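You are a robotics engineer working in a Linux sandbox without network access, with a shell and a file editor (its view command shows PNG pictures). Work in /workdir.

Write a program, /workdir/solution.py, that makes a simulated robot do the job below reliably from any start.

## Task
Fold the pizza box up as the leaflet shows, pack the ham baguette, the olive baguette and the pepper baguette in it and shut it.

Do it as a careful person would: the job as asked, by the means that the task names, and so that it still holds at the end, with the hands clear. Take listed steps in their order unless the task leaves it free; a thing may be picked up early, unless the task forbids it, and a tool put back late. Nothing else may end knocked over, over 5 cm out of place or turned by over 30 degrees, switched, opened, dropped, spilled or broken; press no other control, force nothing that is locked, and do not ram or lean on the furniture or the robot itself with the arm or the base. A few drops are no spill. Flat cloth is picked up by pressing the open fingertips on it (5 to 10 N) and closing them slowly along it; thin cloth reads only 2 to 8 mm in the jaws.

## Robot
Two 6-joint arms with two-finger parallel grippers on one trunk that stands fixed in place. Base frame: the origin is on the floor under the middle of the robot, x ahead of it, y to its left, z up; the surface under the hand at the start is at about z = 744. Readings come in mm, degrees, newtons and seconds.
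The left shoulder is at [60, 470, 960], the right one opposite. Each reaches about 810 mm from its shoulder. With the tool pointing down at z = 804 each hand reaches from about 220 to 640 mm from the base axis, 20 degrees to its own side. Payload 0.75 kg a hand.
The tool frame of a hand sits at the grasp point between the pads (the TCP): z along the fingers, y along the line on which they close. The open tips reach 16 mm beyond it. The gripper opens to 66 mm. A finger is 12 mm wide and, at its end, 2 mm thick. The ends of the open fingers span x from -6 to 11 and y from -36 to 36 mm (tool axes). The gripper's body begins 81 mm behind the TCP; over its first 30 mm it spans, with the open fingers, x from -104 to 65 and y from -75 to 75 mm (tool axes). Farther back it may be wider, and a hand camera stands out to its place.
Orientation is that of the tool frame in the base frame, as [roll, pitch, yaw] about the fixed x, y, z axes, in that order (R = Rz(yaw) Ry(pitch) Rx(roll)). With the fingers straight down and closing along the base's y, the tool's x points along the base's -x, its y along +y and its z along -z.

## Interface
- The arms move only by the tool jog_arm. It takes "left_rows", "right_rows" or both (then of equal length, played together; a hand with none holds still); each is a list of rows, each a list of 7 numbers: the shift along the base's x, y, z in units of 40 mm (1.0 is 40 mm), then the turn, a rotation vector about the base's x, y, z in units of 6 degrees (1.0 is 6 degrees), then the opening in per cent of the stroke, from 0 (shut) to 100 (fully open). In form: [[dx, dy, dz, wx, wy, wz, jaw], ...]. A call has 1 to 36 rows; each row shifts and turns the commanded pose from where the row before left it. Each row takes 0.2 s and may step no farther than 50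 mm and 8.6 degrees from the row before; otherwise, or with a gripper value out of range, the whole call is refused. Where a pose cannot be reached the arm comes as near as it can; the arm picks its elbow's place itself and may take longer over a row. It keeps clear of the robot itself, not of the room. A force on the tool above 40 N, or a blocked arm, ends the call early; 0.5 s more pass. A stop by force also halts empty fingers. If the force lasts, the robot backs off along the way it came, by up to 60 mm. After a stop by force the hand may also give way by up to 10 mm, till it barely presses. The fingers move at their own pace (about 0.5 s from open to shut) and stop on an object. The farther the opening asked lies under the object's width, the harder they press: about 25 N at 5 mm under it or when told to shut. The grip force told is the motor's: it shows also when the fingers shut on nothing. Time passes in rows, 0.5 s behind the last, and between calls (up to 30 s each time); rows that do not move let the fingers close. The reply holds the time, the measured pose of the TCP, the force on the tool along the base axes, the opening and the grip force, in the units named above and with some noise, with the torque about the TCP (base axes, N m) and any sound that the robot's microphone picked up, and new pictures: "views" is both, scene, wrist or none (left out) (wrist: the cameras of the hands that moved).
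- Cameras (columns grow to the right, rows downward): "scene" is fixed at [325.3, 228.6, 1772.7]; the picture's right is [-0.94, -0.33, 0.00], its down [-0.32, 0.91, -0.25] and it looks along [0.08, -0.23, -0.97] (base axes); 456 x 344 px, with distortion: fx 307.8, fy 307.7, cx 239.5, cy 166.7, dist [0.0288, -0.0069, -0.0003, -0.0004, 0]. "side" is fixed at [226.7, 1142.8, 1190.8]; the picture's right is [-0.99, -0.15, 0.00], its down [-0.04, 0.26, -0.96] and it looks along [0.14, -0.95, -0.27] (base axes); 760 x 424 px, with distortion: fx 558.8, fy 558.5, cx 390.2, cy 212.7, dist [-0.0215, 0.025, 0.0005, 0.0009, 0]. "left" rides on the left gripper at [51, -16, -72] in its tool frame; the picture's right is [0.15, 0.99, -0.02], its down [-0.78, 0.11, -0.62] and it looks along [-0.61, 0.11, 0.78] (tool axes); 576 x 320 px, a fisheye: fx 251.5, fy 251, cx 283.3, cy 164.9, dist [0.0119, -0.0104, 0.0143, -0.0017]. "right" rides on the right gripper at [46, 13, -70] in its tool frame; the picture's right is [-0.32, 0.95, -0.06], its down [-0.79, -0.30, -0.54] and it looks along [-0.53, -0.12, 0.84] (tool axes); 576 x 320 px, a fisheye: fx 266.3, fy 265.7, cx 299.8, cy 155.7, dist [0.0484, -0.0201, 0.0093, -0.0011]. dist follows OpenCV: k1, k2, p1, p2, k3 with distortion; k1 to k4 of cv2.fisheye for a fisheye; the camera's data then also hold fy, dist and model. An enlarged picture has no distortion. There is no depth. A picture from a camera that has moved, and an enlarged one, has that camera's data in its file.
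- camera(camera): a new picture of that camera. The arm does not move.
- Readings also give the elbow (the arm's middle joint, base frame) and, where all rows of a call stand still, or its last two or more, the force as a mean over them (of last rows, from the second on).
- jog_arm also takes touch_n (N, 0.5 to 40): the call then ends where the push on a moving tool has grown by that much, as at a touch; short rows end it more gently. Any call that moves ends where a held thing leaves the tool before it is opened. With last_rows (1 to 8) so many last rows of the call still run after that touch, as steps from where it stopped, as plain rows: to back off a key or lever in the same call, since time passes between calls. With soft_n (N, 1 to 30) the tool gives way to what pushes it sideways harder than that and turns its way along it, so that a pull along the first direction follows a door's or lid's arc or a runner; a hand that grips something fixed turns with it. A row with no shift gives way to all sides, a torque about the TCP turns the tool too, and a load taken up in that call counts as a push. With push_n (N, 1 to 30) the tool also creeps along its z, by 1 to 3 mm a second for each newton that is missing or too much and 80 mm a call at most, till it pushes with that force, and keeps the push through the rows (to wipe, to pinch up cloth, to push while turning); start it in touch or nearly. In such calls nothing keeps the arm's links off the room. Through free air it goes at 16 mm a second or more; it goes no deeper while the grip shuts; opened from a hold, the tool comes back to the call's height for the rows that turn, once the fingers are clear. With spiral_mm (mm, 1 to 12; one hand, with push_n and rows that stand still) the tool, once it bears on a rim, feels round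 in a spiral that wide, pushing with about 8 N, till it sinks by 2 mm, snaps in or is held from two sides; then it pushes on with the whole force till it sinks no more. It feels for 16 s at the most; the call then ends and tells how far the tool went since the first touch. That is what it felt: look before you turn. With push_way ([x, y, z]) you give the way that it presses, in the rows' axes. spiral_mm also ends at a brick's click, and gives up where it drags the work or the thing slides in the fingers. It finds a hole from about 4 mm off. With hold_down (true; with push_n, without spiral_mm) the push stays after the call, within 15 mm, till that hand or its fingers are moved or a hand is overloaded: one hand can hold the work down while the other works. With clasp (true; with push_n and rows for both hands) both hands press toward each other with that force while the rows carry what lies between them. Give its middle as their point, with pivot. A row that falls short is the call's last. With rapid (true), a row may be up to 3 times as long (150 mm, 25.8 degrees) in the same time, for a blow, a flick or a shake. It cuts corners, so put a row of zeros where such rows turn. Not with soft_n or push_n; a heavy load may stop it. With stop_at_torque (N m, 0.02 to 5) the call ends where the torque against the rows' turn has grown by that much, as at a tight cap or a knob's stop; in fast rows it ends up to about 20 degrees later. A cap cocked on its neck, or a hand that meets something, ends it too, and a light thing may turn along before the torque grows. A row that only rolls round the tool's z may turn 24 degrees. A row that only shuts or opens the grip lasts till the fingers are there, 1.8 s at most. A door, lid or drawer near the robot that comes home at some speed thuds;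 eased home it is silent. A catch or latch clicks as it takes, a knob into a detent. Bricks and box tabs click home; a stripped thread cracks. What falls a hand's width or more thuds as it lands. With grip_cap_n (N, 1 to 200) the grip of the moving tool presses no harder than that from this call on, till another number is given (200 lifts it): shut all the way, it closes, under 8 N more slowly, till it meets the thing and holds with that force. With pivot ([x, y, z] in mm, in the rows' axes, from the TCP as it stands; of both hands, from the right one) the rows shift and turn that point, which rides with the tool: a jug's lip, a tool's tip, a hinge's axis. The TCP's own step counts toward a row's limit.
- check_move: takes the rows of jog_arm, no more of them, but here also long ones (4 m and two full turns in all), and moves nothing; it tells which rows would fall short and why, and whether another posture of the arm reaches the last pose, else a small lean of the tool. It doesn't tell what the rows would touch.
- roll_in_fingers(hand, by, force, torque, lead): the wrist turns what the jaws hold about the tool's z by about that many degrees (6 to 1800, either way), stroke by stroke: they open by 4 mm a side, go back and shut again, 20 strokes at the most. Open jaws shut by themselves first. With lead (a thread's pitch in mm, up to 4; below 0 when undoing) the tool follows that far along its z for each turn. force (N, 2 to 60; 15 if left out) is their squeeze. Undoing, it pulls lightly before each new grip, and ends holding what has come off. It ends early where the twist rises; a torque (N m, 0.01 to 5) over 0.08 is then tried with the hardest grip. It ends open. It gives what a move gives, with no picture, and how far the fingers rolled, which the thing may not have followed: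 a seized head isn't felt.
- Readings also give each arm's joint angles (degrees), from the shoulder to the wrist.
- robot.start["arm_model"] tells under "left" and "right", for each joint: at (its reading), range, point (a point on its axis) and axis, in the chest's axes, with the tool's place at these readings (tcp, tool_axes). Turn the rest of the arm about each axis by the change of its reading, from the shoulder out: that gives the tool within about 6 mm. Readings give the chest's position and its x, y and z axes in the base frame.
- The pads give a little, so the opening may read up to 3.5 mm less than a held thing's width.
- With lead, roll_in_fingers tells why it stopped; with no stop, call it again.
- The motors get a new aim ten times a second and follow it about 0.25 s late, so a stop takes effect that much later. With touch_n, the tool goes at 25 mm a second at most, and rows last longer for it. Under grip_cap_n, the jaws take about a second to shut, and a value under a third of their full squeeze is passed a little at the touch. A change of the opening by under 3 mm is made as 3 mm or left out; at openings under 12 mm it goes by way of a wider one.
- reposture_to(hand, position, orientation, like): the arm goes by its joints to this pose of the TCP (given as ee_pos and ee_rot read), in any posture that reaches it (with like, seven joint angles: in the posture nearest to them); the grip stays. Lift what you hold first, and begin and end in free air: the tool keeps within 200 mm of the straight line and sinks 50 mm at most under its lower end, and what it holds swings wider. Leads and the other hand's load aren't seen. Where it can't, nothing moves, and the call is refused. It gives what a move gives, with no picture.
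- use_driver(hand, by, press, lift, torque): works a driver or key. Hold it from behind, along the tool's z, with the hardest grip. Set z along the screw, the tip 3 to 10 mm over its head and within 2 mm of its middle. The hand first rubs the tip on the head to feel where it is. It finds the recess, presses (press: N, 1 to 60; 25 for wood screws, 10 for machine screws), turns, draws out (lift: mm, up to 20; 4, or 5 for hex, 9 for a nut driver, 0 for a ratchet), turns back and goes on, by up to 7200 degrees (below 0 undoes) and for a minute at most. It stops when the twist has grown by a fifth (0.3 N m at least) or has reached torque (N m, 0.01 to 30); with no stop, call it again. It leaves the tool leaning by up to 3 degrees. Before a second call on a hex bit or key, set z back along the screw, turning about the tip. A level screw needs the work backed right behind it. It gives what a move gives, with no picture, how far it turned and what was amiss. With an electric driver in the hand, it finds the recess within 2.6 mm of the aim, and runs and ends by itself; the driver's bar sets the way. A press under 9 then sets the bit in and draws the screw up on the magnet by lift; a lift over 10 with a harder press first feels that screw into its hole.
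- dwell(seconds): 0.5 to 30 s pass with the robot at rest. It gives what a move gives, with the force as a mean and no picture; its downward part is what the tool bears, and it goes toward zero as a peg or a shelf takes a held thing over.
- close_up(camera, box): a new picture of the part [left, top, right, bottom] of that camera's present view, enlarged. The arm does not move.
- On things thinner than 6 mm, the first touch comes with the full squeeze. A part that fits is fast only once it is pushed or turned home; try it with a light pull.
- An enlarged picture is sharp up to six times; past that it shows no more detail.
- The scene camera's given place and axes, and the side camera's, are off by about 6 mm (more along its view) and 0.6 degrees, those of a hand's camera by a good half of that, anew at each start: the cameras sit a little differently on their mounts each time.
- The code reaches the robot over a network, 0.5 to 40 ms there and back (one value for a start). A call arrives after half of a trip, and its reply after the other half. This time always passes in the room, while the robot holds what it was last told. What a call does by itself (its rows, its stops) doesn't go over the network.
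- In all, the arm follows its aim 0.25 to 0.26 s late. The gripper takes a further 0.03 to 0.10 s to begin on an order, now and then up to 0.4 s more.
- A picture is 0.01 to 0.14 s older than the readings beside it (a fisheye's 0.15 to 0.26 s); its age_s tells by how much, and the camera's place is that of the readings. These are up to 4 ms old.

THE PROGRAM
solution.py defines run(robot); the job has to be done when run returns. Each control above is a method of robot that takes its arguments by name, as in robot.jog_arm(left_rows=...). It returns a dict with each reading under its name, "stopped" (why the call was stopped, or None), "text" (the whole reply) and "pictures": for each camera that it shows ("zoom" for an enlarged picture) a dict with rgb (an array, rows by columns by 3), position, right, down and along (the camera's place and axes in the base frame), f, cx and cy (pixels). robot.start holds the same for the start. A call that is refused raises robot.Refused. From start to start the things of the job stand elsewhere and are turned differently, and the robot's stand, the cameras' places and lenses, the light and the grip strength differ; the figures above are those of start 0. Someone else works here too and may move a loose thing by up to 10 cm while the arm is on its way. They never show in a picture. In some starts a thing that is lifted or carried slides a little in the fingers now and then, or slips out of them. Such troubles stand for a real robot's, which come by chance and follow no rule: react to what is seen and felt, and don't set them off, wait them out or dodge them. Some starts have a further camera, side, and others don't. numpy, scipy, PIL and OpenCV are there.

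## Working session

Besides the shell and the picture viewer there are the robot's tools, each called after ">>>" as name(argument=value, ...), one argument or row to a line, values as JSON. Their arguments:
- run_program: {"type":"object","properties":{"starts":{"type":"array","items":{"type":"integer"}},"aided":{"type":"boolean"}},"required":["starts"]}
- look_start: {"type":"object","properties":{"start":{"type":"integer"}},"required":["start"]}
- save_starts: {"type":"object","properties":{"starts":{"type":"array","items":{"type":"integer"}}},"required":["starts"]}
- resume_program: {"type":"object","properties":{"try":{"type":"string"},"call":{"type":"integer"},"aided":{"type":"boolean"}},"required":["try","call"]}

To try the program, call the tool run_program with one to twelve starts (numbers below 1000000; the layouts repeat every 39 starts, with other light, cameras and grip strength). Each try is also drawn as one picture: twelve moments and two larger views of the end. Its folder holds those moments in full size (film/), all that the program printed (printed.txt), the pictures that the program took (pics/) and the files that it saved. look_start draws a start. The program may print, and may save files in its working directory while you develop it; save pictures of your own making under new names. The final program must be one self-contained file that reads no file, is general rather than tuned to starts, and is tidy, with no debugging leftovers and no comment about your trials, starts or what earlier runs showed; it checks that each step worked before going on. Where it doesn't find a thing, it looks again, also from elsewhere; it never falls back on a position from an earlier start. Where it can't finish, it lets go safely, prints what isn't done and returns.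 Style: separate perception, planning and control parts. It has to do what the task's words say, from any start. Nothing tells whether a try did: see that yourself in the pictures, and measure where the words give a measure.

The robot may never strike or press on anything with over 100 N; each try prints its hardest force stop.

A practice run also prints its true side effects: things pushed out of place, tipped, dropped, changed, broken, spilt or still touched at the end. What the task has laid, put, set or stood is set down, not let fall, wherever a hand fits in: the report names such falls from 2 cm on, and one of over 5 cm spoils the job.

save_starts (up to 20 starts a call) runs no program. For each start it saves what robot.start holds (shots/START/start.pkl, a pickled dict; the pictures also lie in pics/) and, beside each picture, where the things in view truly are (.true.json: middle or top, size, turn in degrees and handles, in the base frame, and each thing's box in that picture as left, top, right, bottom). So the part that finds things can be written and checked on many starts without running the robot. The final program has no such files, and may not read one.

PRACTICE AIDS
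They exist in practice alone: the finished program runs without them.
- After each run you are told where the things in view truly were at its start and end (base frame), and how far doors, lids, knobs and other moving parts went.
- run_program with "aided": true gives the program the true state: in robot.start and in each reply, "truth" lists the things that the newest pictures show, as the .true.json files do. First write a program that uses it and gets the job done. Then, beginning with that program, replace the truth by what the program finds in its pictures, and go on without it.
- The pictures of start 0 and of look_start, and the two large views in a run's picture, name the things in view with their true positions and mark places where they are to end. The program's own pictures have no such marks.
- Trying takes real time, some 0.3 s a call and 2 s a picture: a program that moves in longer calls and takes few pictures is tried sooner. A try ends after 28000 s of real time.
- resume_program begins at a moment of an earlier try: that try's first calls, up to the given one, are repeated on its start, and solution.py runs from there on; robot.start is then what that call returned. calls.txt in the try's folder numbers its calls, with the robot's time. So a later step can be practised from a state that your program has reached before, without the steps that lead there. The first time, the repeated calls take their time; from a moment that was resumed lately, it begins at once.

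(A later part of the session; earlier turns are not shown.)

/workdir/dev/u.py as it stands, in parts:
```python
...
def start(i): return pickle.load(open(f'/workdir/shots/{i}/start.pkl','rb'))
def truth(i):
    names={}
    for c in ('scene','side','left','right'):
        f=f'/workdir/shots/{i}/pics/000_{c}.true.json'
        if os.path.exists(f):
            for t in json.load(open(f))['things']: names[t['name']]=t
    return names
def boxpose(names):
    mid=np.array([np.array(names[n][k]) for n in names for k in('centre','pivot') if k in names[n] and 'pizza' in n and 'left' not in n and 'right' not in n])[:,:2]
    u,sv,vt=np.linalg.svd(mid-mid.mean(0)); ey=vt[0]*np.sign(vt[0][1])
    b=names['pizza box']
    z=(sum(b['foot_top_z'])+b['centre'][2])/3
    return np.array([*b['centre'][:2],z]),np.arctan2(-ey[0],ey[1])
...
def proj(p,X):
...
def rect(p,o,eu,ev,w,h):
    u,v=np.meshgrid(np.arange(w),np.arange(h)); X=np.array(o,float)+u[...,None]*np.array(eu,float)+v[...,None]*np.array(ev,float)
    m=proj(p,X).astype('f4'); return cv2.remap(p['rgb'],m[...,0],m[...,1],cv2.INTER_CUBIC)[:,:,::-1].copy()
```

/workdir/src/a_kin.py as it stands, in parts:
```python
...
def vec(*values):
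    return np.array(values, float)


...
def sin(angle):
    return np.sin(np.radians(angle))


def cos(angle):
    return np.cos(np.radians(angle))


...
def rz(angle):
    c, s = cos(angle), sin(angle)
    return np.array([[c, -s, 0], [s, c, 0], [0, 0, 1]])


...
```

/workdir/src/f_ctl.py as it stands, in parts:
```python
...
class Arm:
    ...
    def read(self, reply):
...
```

View /tmp/m.png

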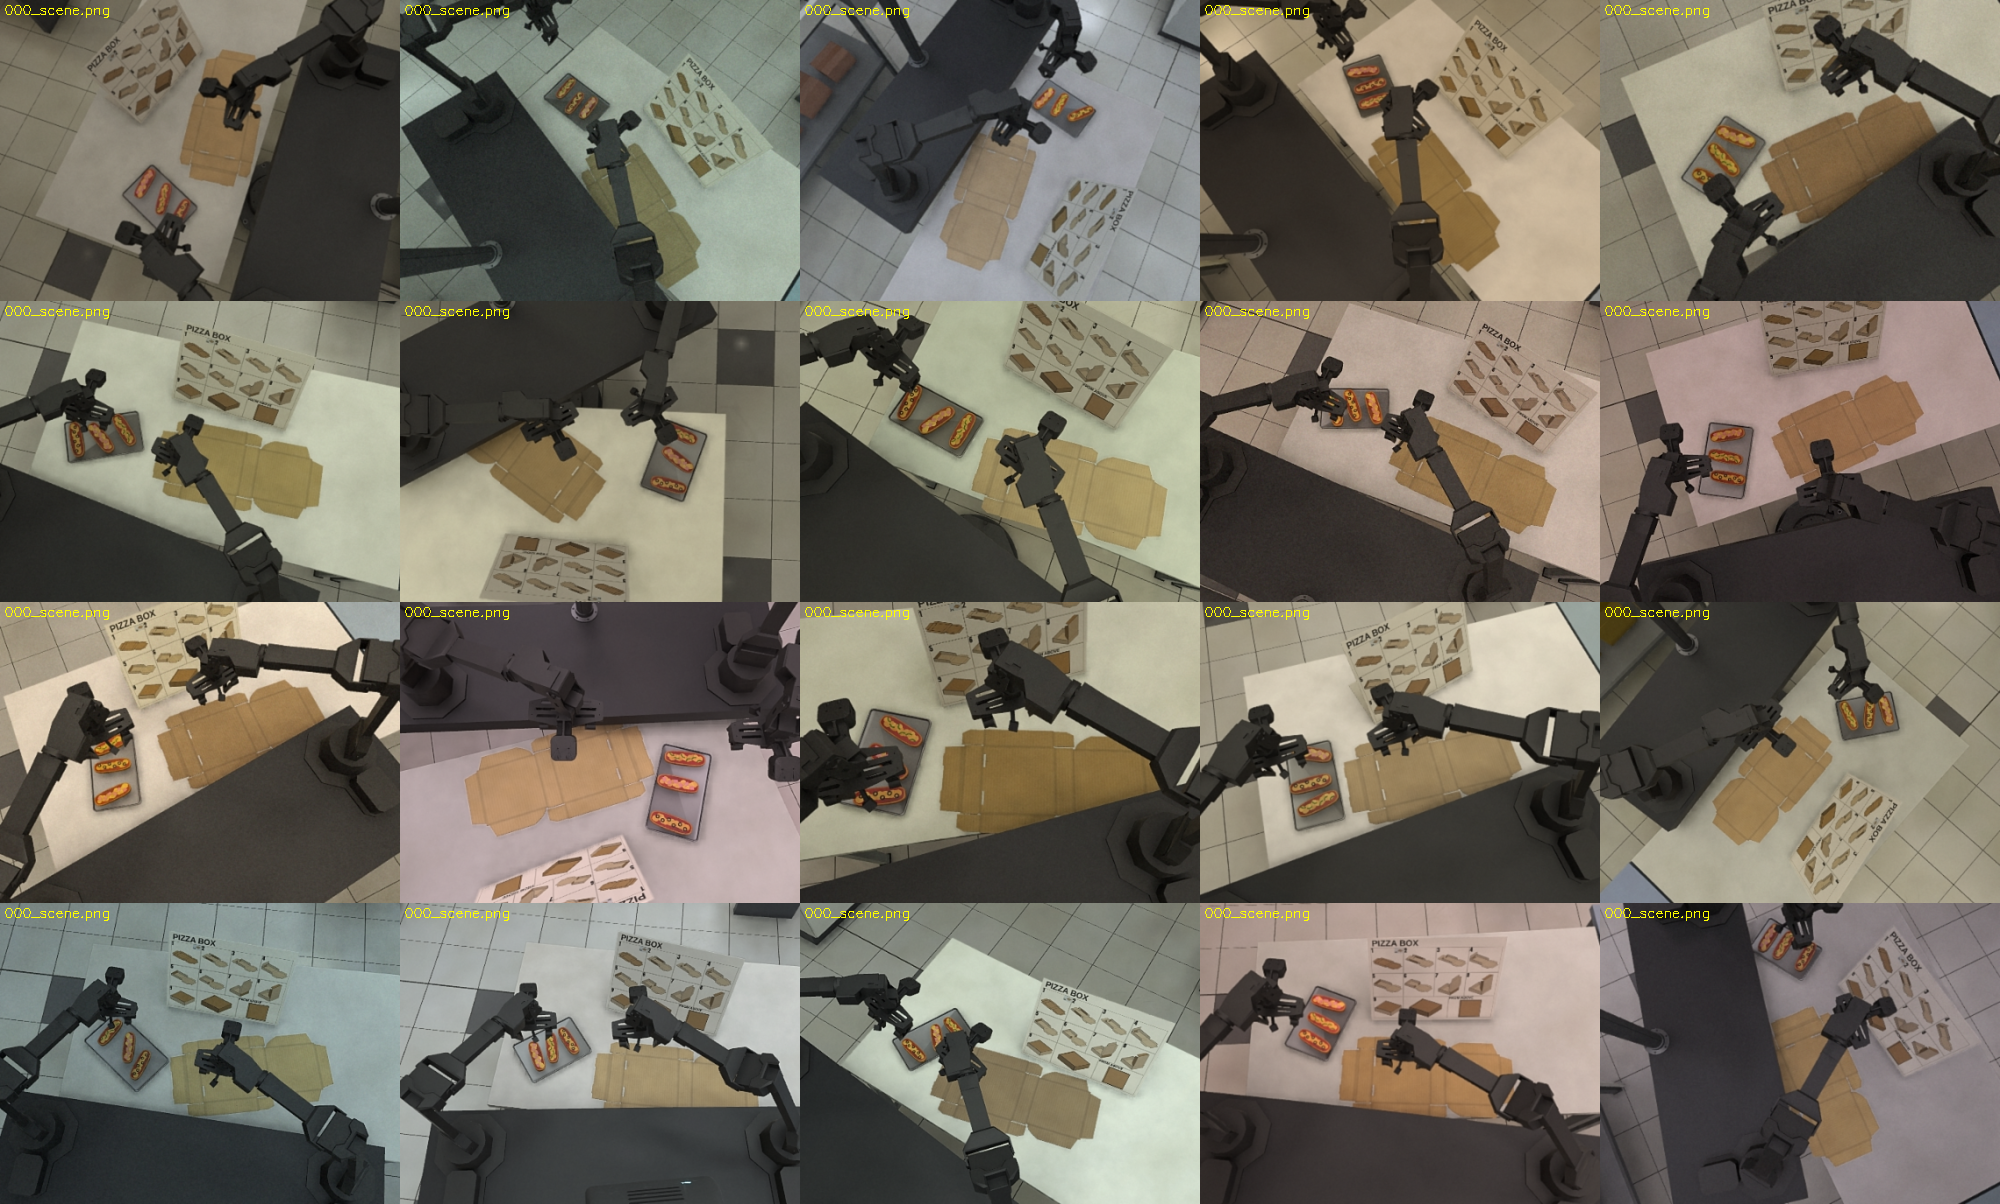

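```bash
cd /workdir && cat > /tmp/t.py <<'E'
from dev.u import *
exec(open('/workdir/src/a_kin.py').read())
rows=[];tr=[];gaps=[];ims=[];sz=set()
for n in range(39):
    t=truth(n); o,a=boxpose(t); sz.add(tuple(t['pizza box'].get('size',())))
    for cam in('scene','right'):
        p=start(n)['pictures'][cam]; im=cv2.GaussianBlur(p['rgb'].astype('f4'),(0,0),.8)
        def col(X):
            u=proj(p,X).round().astype(int); ok=(u>=0).all(1)&(u<im.shape[1::-1]).all(1); return im[u[ok,1],u[ok,0]]
        c=col(np.array(list(product(range(250,700,10),range(-450,450,10),[740])))); w=np.median(c[c[:,2]>=np.percentile(c[:,2],75)],0)
        k=col(o+np.array(list(product(range(-80,80,5),range(-300,150,5),[0])))@rz(np.degrees(a)).T)/w; k=k[k[:,0]>.5]
        if len(k)<20: continue
        k=np.median(k,0); dk=np.percentile((im/w).mean(2),8)
        rows.append([*w,*k,np.log(k[0]/k[2]),np.log(k[1]/k[2]),dk])
    if 'baking tray' in t:
        T=t['baking tray']; tr.append([*T['size'],T['centre'][2]-o[2]+1.6])
        B=[v for k,v in t.items() if 'baguette' in k]
        if len(B)==3:
            ol=[np.array([(x,y,0) for x,y in [(s*(b['size'][0]-b['size'][1])/2,0) for s in np.linspace(-1,1,21)]])@rz(b['yaw']).T+b['centre'] for b in B]
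            for i,b in enumerate(B):
                for s in(-1,1):
                    e=vec(*b['centre'])+rz(b['yaw'])@vec(0,s*b['size'][1]/2,0); l=(e-T['centre'])@rz(T['yaw'])
                    gaps.append([min(np.linalg.norm(ol[j]-e,axis=1).min()-B[j]['size'][1]/2 for j in range(3) if j!=i),(vec(*T['size'][:2])/2-abs(l[:2])).min(),min(np.linalg.norm(ol[j][:,None]-ol[i],axis=2).min()-B[j]['size'][1]/2-b['size'][1]/2 for j in range(3) if j!=i),b['foot_top_z'][0]-o[2]+1.6])
    if 'leaflet' in t:
        L=t['leaflet']; R=rz(L['yaw']); p=start(n)['pictures']['scene']; up=R@vec(0,cos(60),sin(60))
        ims.append(rect(p,vec(*L['centre'][:2],o[2]-1.6)+R@vec(-240,-96.5,0)+330*up,R[:,0]*1.2,-up*1.2,400,310))
for r in(rows,tr,gaps): print(np.percentile(r,[0,5,50,95,100],axis=0))
print(sz,L)
cv2.imwrite('/tmp/m.png',np.vstack([np.hstack(ims[:4]),np.hstack(ims[3:7])]))
E
./py /tmp/t.py
```

```text
[[140.67 133.53 123.44   0.67   0.56   0.39   0.3    0.15   0.07]
 [146.83 148.01 135.02   0.71   0.6    0.42   0.34   0.18   0.08]
 [183.69 177.09 160.75   0.83   0.72   0.54   0.44   0.29   0.2 ]
 [226.31 227.92 209.55   1.01   0.85   0.65   0.56   0.42   0.29]
 [244.76 236.75 234.76   1.07   0.9    0.76   0.65   0.44   0.31]]
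[[149.   240.    10.     4.93]
 [150.5  240.75  10.     4.93]
 [160.   255.    11.     5.27]
 [171.5  279.25  12.     6.27]
 [173.   282.    12.     6.27]]
[[ 11.81   9.85   7.84   3.27]
 [ 17.69  16.49  10.05   3.27]
 [ 40.93  62.18  21.86   4.27]
 [ 86.82  79.76  41.17   4.93]
 [119.48  84.25  70.71   4.93]]
{(183.0, 193.0, 3.0)} {'name': 'leaflet', 'centre': [641.0, -391.0, 879.0], 'size': [420.0, 193.0, 265.0], 'yaw': -106.0, 'tilt': 0, 'foot_top_z': [746.0, 1011.0], 'box': [115, 128, 491, 354]}
```

View /tmp/m.png

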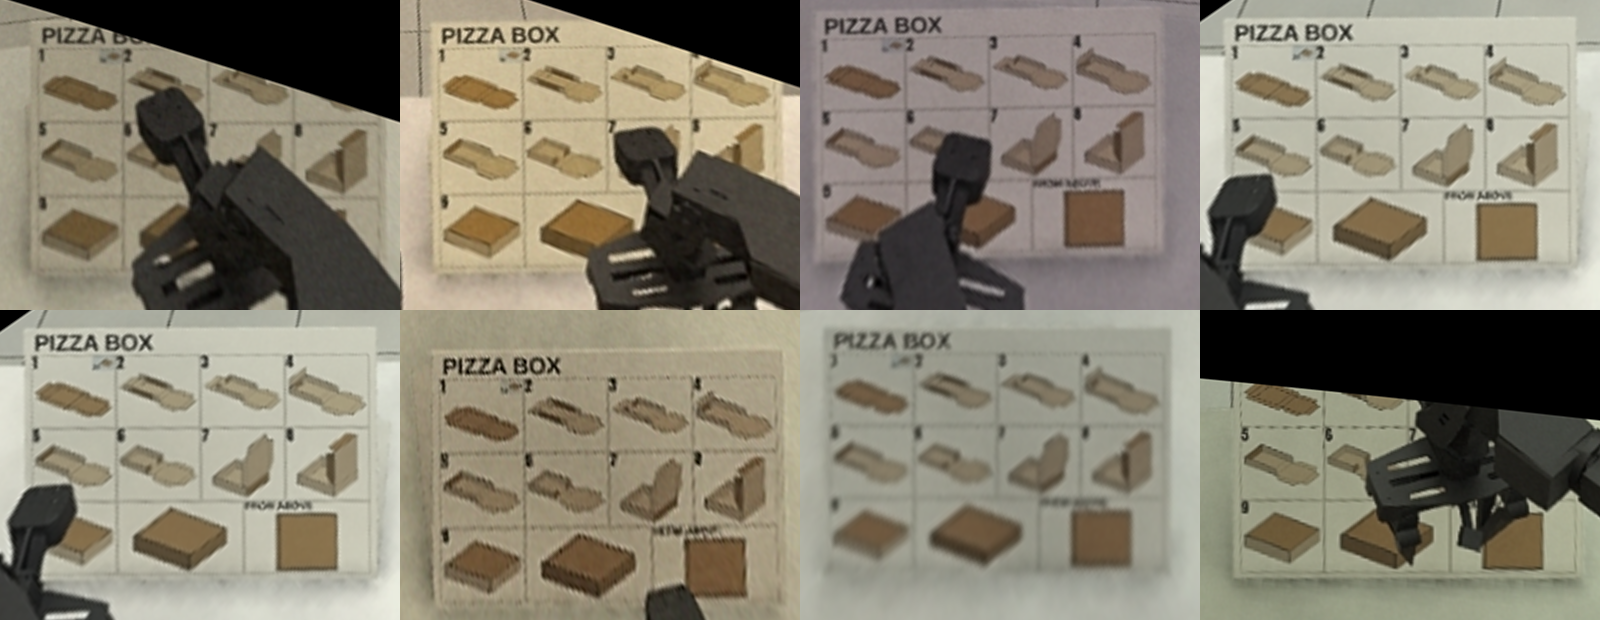

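```bash
cd /workdir && ls && wc -l src/* dev/*.py | tail -80 && cat src/a_kin.py src/b_box.py
```

```text
__pycache__
dev
dry
last
mk
mont.py
old
pics
py
runs
shots
solution.py
src
start0
   180 src/a_kin.py
   130 src/b_box.py
   333 src/d_stroke.py
   229 src/e_plan.py
   206 src/f_ctl.py
   126 src/g_job.py
   101 dev/dbg.py
    40 dev/dry.py
    21 dev/e1.py
    23 dev/e10.py
     5 dev/e11.py
    11 dev/e12.py
     8 dev/e13.py
    11 dev/e14.py
     7 dev/e15.py
    11 dev/e16.py
    11 dev/e17.py
     9 dev/e18.py
    21 dev/e2.py
    19 dev/e3.py
    40 dev/e4.py
    30 dev/e5.py
    49 dev/e6.py
    41 dev/e7.py
    19 dev/e8.py
     9 dev/e9.py
    43 dev/fit0.py
    12 dev/fit1.py
    10 dev/forces.py
    17 dev/kin0.py
    32 dev/lib0.py
     5 dev/res.py
    13 dev/shape.py
    12 dev/top.py
    37 dev/u.py
    18 dev/why.py
  1889 total
import re
from dataclasses import dataclass, field, replace
from itertools import product

import cv2
import numpy as np
from scipy.ndimage import map_coordinates
from scipy.optimize import least_squares
from scipy.spatial.transform import Rotation

# ======================================================================================
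# Geometry and kinematics (millimetres and degrees throughout)
# ======================================================================================

HANDS = ("left", "right")
UP = np.array([0.0, 0.0, 1.0])
DOWN = np.diag([-1.0, 1.0, -1.0])
FLANGE = np.array([[0.0, 0.0, 1.0], [0.0, 1.0, 0.0], [-1.0, 0.0, 0.0]])
UPPER_ARM = np.array([60.0, 0.0, 300.0])
FOREARM = 300.0
HAND = 199.8
TIP = 16.0
STROKE = 66.0
JOINT_LOW = np.array([-120.0, -70.0, 26.0, -168.0, 16.0, -168.0])
JOINT_HIGH = np.array([120.0, 67.0, 160.0, 168.0, 121.0, 168.0])


def vec(*values):
    return np.array(values, float)


def unit(v):
    return v / np.maximum(np.linalg.norm(v, axis=-1, keepdims=True), 1e-12)


def sin(angle):
    return np.sin(np.radians(angle))


def cos(angle):
    return np.cos(np.radians(angle))


def atan2(y, x):
    return np.degrees(np.arctan2(y, x))


def wrap(angle, period=360.0):
    return (angle + period / 2) % period - period / 2


def rx(angle):
    c, s = cos(angle), sin(angle)
    return np.array([[1, 0, 0], [0, c, -s], [0, s, c]])


def ry(angle):
    c, s = cos(angle), sin(angle)
    return np.array([[c, 0, s], [0, 1, 0], [-s, 0, c]])


def rz(angle):
    c, s = cos(angle), sin(angle)
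    return np.array([[c, -s, 0], [s, c, 0], [0, 0, 1]])


def turn(rotvec):
    """Rotation matrix of a rotation vector."""
    return cv2.Rodrigues(np.radians(np.asarray(rotvec, float)))[0]


def turn_of(matrix):
    """Rotation vector of a rotation matrix."""
    return np.degrees(Rotation.from_matrix(matrix).as_rotvec())


def lean(heading, tilt):
    """Rotation that swings a downward tool's tip by `tilt` towards `heading`."""
    return turn(tilt * vec(sin(heading), -cos(heading), 0))


class Chain:
    """Kinematics of one six-joint arm."""

    def __init__(self, shoulder):
        self.shoulder = np.asarray(shoulder, float)

    def frames(self, q):
        """Points on and directions of the joint axes, then the TCP's place and axes."""
        r0 = rz(q[0])
        elbow = self.shoulder + r0 @ ry(q[1]) @ UPPER_ARM
        r2 = r0 @ ry(q[1] + q[2] - 90)
        wrist = elbow + FOREARM * r2[:, 0]
        r4 = r2 @ rx(q[3]) @ ry(q[4])
        points = np.array([self.shoulder, self.shoulder, elbow, wrist, wrist, wrist])
        axes = np.array([UP, r0[:, 1], r0[:, 1], r2[:, 0], r4[:, 1], r4[:, 0]])
        return points, axes, wrist + HAND * r4[:, 0], r4 @ rx(q[5]) @ FLANGE

    def pose(self, q):
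        return self.frames(q)[2:]

    def jacobian(self, q):
        points, axes, tcp, _ = self.frames(q)
        return np.c_[np.radians(np.cross(axes, tcp - points)), axes].T

    def gravity(self, q):
        """Approximate torque of the arm's own weight on each joint."""
        points, axes, tcp, rot = self.frames(q)
        masses = ((0.79, points[1] + 0.69 * (points[2] - points[1]), 2),
                  (0.73, points[2] + 0.62 * (points[3] - points[2]), 3),
                  (0.72, tcp + rot @ vec(-10, 0, -100), 6))
        torque = np.zeros(6)
        for mass, centre, n in masses:
            arm = centre - points[:n]
            torque[:n] += 9.81e-3 * mass * (arm[:, 0] * axes[:n, 1] - arm[:, 1] * axes[:n, 0])
        return torque

    def joints(self, tcp, rot):
        """Joint angles (elbow up, wrist bent down) for any number of poses; NaN if out of reach."""
        wrist = tcp - HAND * rot[..., 2] - self.shoulder
        upper, span = np.linalg.norm(UPPER_ARM), np.linalg.norm(wrist, axis=-1)
        span = np.where((span > 60) & (span < upper + FOREARM - 0.5), span, np.nan)
        crook = atan2(UPPER_ARM[0], UPPER_ARM[2])
        rise = np.degrees(np.arccos((upper ** 2 + span ** 2 - FOREARM ** 2) / (2 * upper * span)))
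        bend = np.degrees(np.arccos((upper ** 2 + FOREARM ** 2 - span ** 2) / (2 * upper * FOREARM)))
        q0 = atan2(wrist[..., 1], wrist[..., 0])
        q1 = 90 - atan2(wrist[..., 2], np.hypot(wrist[..., 0], wrist[..., 1])) - rise - crook
        q2 = 180 - bend + crook
        c0, s0, c2, s2 = (f(a)[..., None] for a in (q0, q1 + q2 - 90) for f in (cos, sin))
        x, y, z = np.moveaxis(rot @ FLANGE.T, -2, 0)
        x, y = c0 * x + s0 * y, c0 * y - s0 * x
        x, z = c2 * x - s2 * z, s2 * x + c2 * z
        q4 = atan2(np.hypot(x[..., 1], x[..., 2]), x[..., 0])
        return np.stack([q0, q1, q2, atan2(y[..., 0], -z[..., 0]), q4, atan2(x[..., 1], x[..., 2])], -1)

    def tip_pose(self, q):
        tcp, rot = self.pose(q)
        return tcp + TIP * rot[:, 2], rot

    def solve(self, tip, rot):
        return self.joints(tip - TIP * rot[..., 2], rot)


# The hand's rail, motor, bracket and camera, as blocks in tool axes from between the fingertips.
HAND_PARTS = np.array([[[-30, -75, -121], [30, 75, -97]], [[-33, -33, -250], [33, 33, -121]],
                       [[-104, -22, -158], [-30, 22, -108]], [[30, -28, -115], [66, 28, -78]]], float)


def finger_size(depth):
    """Half the width, and the thickness, of a finger so far behind its tip."""
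    return np.minimum(6 + 0.35 * depth, 27), np.minimum(2 + 0.43 * depth, 26)


def finger_points(gap, depths):
    return np.array([(sx * finger_size(d)[0], sy * (gap / 2 + finger_size(d)[1]), -d)
                     for d in depths for sx in (-1, 1) for sy in (-1, 1)])


BODY_POINTS = np.array([corner for part in HAND_PARTS for corner in product(*part.T)]
                       + [(x, y, -97) for x in (-30, 30) for y in (-40, 0, 40)]
                       + [(x, y, -185) for x in (-33, 33) for y in (-33, 33)] + [(0, -75, -97), (0, 75, -97)])
SHUT_HAND, OPEN_HAND = (np.r_[finger_points(gap, (0, 15, 32, 57)), BODY_POINTS] for gap in (0, STROKE))


def hand_points(tips, rots, gaps):
    """Points on the hand's surface, for each of several poses."""
    shapes = SHUT_HAND + (OPEN_HAND - SHUT_HAND) * (gaps / STROKE)[:, None, None]
    return tips[:, None] + shapes @ rots.transpose(0, 2, 1)


def hand_distance(points, tips, rots, gaps, spared=0.0):
    """Distance of points from the hand in each of several poses; the `spared` end of the fingers is left out."""
    x, y, z = np.moveaxis((points - tips[:, None]) @ rots, -1, 0)
    width, thickness = finger_size(np.maximum(-z, 0))
    beyond = np.abs(y) - gaps[:, None] / 2
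    distance = np.maximum.reduce([np.abs(x) - width, -beyond, beyond - thickness, z + spared, -97 - z])
    for low, high in HAND_PARTS:
        faces = [np.maximum(a - v, v - b) for v, a, b in zip((x, y, z), low, high)]
        distance = np.minimum(distance, np.maximum.reduce(faces))
    return distance

# ======================================================================================
# The box: its cut, in the frame of its base (x to the far side, y to the front wall)
# ======================================================================================

CARD = 3.2


def mirrored(half):
    return half + [(-x, y) for x, y in reversed(half)]


def cut_panels():
    """Each panel's parent, a point on its crease, its way from the crease, and its flat outline."""
    panels = {
        "base": (None, (0, 0), (0, 1), mirrored([(91.5, -96.5), (91.5, 96.5)])),
        "front": ("base", (0, 96.5), (0, 1), mirrored([(93, 96.5), (93, 144.5)])),
        "rim": ("front", (0, 144.5), (0, 1), mirrored([(88.6, 144.5), (88.6, 151.4)])),
        "inner": ("rim", (0, 151.4), (0, 1), mirrored([(88.6, 151.4), (86, 196.4)])),
        "back": ("base", (0, -96.5), (0, -1), mirrored([(91, -145), (91, -96.5)])),
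        "lid": ("back", (0, -145), (0, -1), mirrored([(87.3, -326.2), (87.3, -145)])),
        "flap": ("lid", (0, -326.2), (0, -1), mirrored([(70.7, -365.3), (82, -326.2)]))}
    for s, side in ((1, "far"), (-1, "near")):
        for name, parent, crease, way, outline in (
                (side, "base", (91.5, 0), (1, 0), [(91.5, -93.2), (139.5, -93.2), (139.5, 93.2), (91.5, 93.2)]),
                (side + " front ear", side, (116.3, 93.2), (0, 1),
                 [(94.8, 93.2), (137.9, 93.2), (137.9, 132.5), (128, 152.3), (94.8, 152.3)]),
                (side + " back ear", side, (116.3, -93.2), (0, -1),
                 [(94.8, -147.5), (128, -147.5), (137.9, -129), (137.9, -93.2), (94.8, -93.2)]),
                (side + " wing", "lid", (87.3, -236), (1, 0),
                 [(87.3, -318.5), (127.2, -304.3), (127.2, -194), (120.5, -180), (112, -166.5), (102.5, -156.5),
                  (87.3, -150.5)])):
            panels[name] = (parent, (s * crease[0], crease[1]), (s * way[0], way[1]),
                            [(s * x, y) for x, y in outline][::s])
    return {name: (parent, vec(*crease, 0), vec(*way, 0), np.c_[outline, np.zeros(len(outline))])
            for name, (parent, crease, way, outline) in panels.items()}


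def outline_points(outline, step):
    """Points along a closed outline, and the outward normal at each."""
    points, normals = [], []
    for a, b in zip(outline, np.roll(outline, -1, 0)):
        count = int(np.ceil(np.linalg.norm(b - a) / step))
        points += [a + (b - a) * (i + 0.5) / count for i in range(count)]
        normals += [np.cross(unit(b - a), UP)] * count
    return np.array(points), np.array(normals)


PANELS = cut_panels()
SURFACES = {name: np.concatenate([outline, outline_points(outline, 10)[0],
                                  outline_points((outline + outline.mean(0)) / 2, 30)[0]])
            for name, (_, _, _, outline) in PANELS.items()}


class Box:
    """Where the box stands (the table's point under its middle) and how far each crease is folded."""

    def __init__(self, origin, yaw, folds=None):
        self.origin, self.yaw = np.array(origin, float), float(yaw)
        self.folds = dict(folds or dict.fromkeys(PANELS, 0.0))

    @property
    def rot(self):
        return rz(self.yaw)

    def at(self, x, y, z=0.0):
        return self.origin + self.rot @ vec(x, y, z)

    def local(self, points):
        return (points - self.origin) @ self.rot

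    def folded(self, changes):
        return Box(self.origin, self.yaw, {**self.folds, **changes})

    def frame(self, name):
        """Rotation and shift that take a panel's flat coordinates to the base frame."""
        parent, crease, way, _ = PANELS[name]
        if parent is None:
            return self.rot, self.origin + CARD / 2 * UP
        rot, shift = self.frame(parent)
        fold = turn(self.folds[name] * vec(way[1], -way[0], 0))
        return rot @ fold, shift + rot @ (crease - fold @ crease)

    def place(self, name, points):
        rot, shift = self.frame(name)
        return np.asarray(points, float) @ rot.T + shift


    def crease(self, name):
        """A crease's middle and its axes: out to the unfolded panel, along the crease, and to the inside."""
        parent, crease, way, _ = PANELS[name]
        return self.place(parent, crease), self.frame(parent)[0] @ np.c_[way, np.cross(UP, way), UP]

    def surface(self):
        return np.concatenate([self.place(name, points) for name, points in SURFACES.items()])

    def standing(self):
        return [wall for wall in ("far", "near", "front") if self.folds[wall] > 65]

    def at_origin(self):
        return Box(np.zeros(3), 0, self.folds)


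class Block:
    """A convex obstacle, as planes with outward normals."""

    def __init__(self, normals, points):
        self.normals = unit(np.array(normals, float))
        self.offsets = (self.normals * points).sum(1)

    def distance(self, points):
        return (points @ self.normals.T - self.offsets).max(-1)


def upright_block(centre, yaw, size, slanted=False):
    """A block standing on `centre`; a slanted one slopes down to its own -y edge."""
    normals = np.r_[np.eye(3), -np.eye(3)[:2]]
    points = normals * size * vec(0.5, 0.5, 1)
    if slanted:
        normals[4] = 0, -size[2], size[1]
    return Block(normals @ rz(yaw).T, centre + points @ rz(yaw).T)


def hull_block(points):
    """The upright prism round points."""
    corners = points[cv2.convexHull(points[:, :2].astype(np.float32), returnPoints=False)[:, 0]]
    return Block(np.cross(np.roll(corners, -1, 0) - corners, UP), corners)


PLATFORM = Block([(1, 0, 0), UP], [vec(172, 0, 0), 838 * UP])
```

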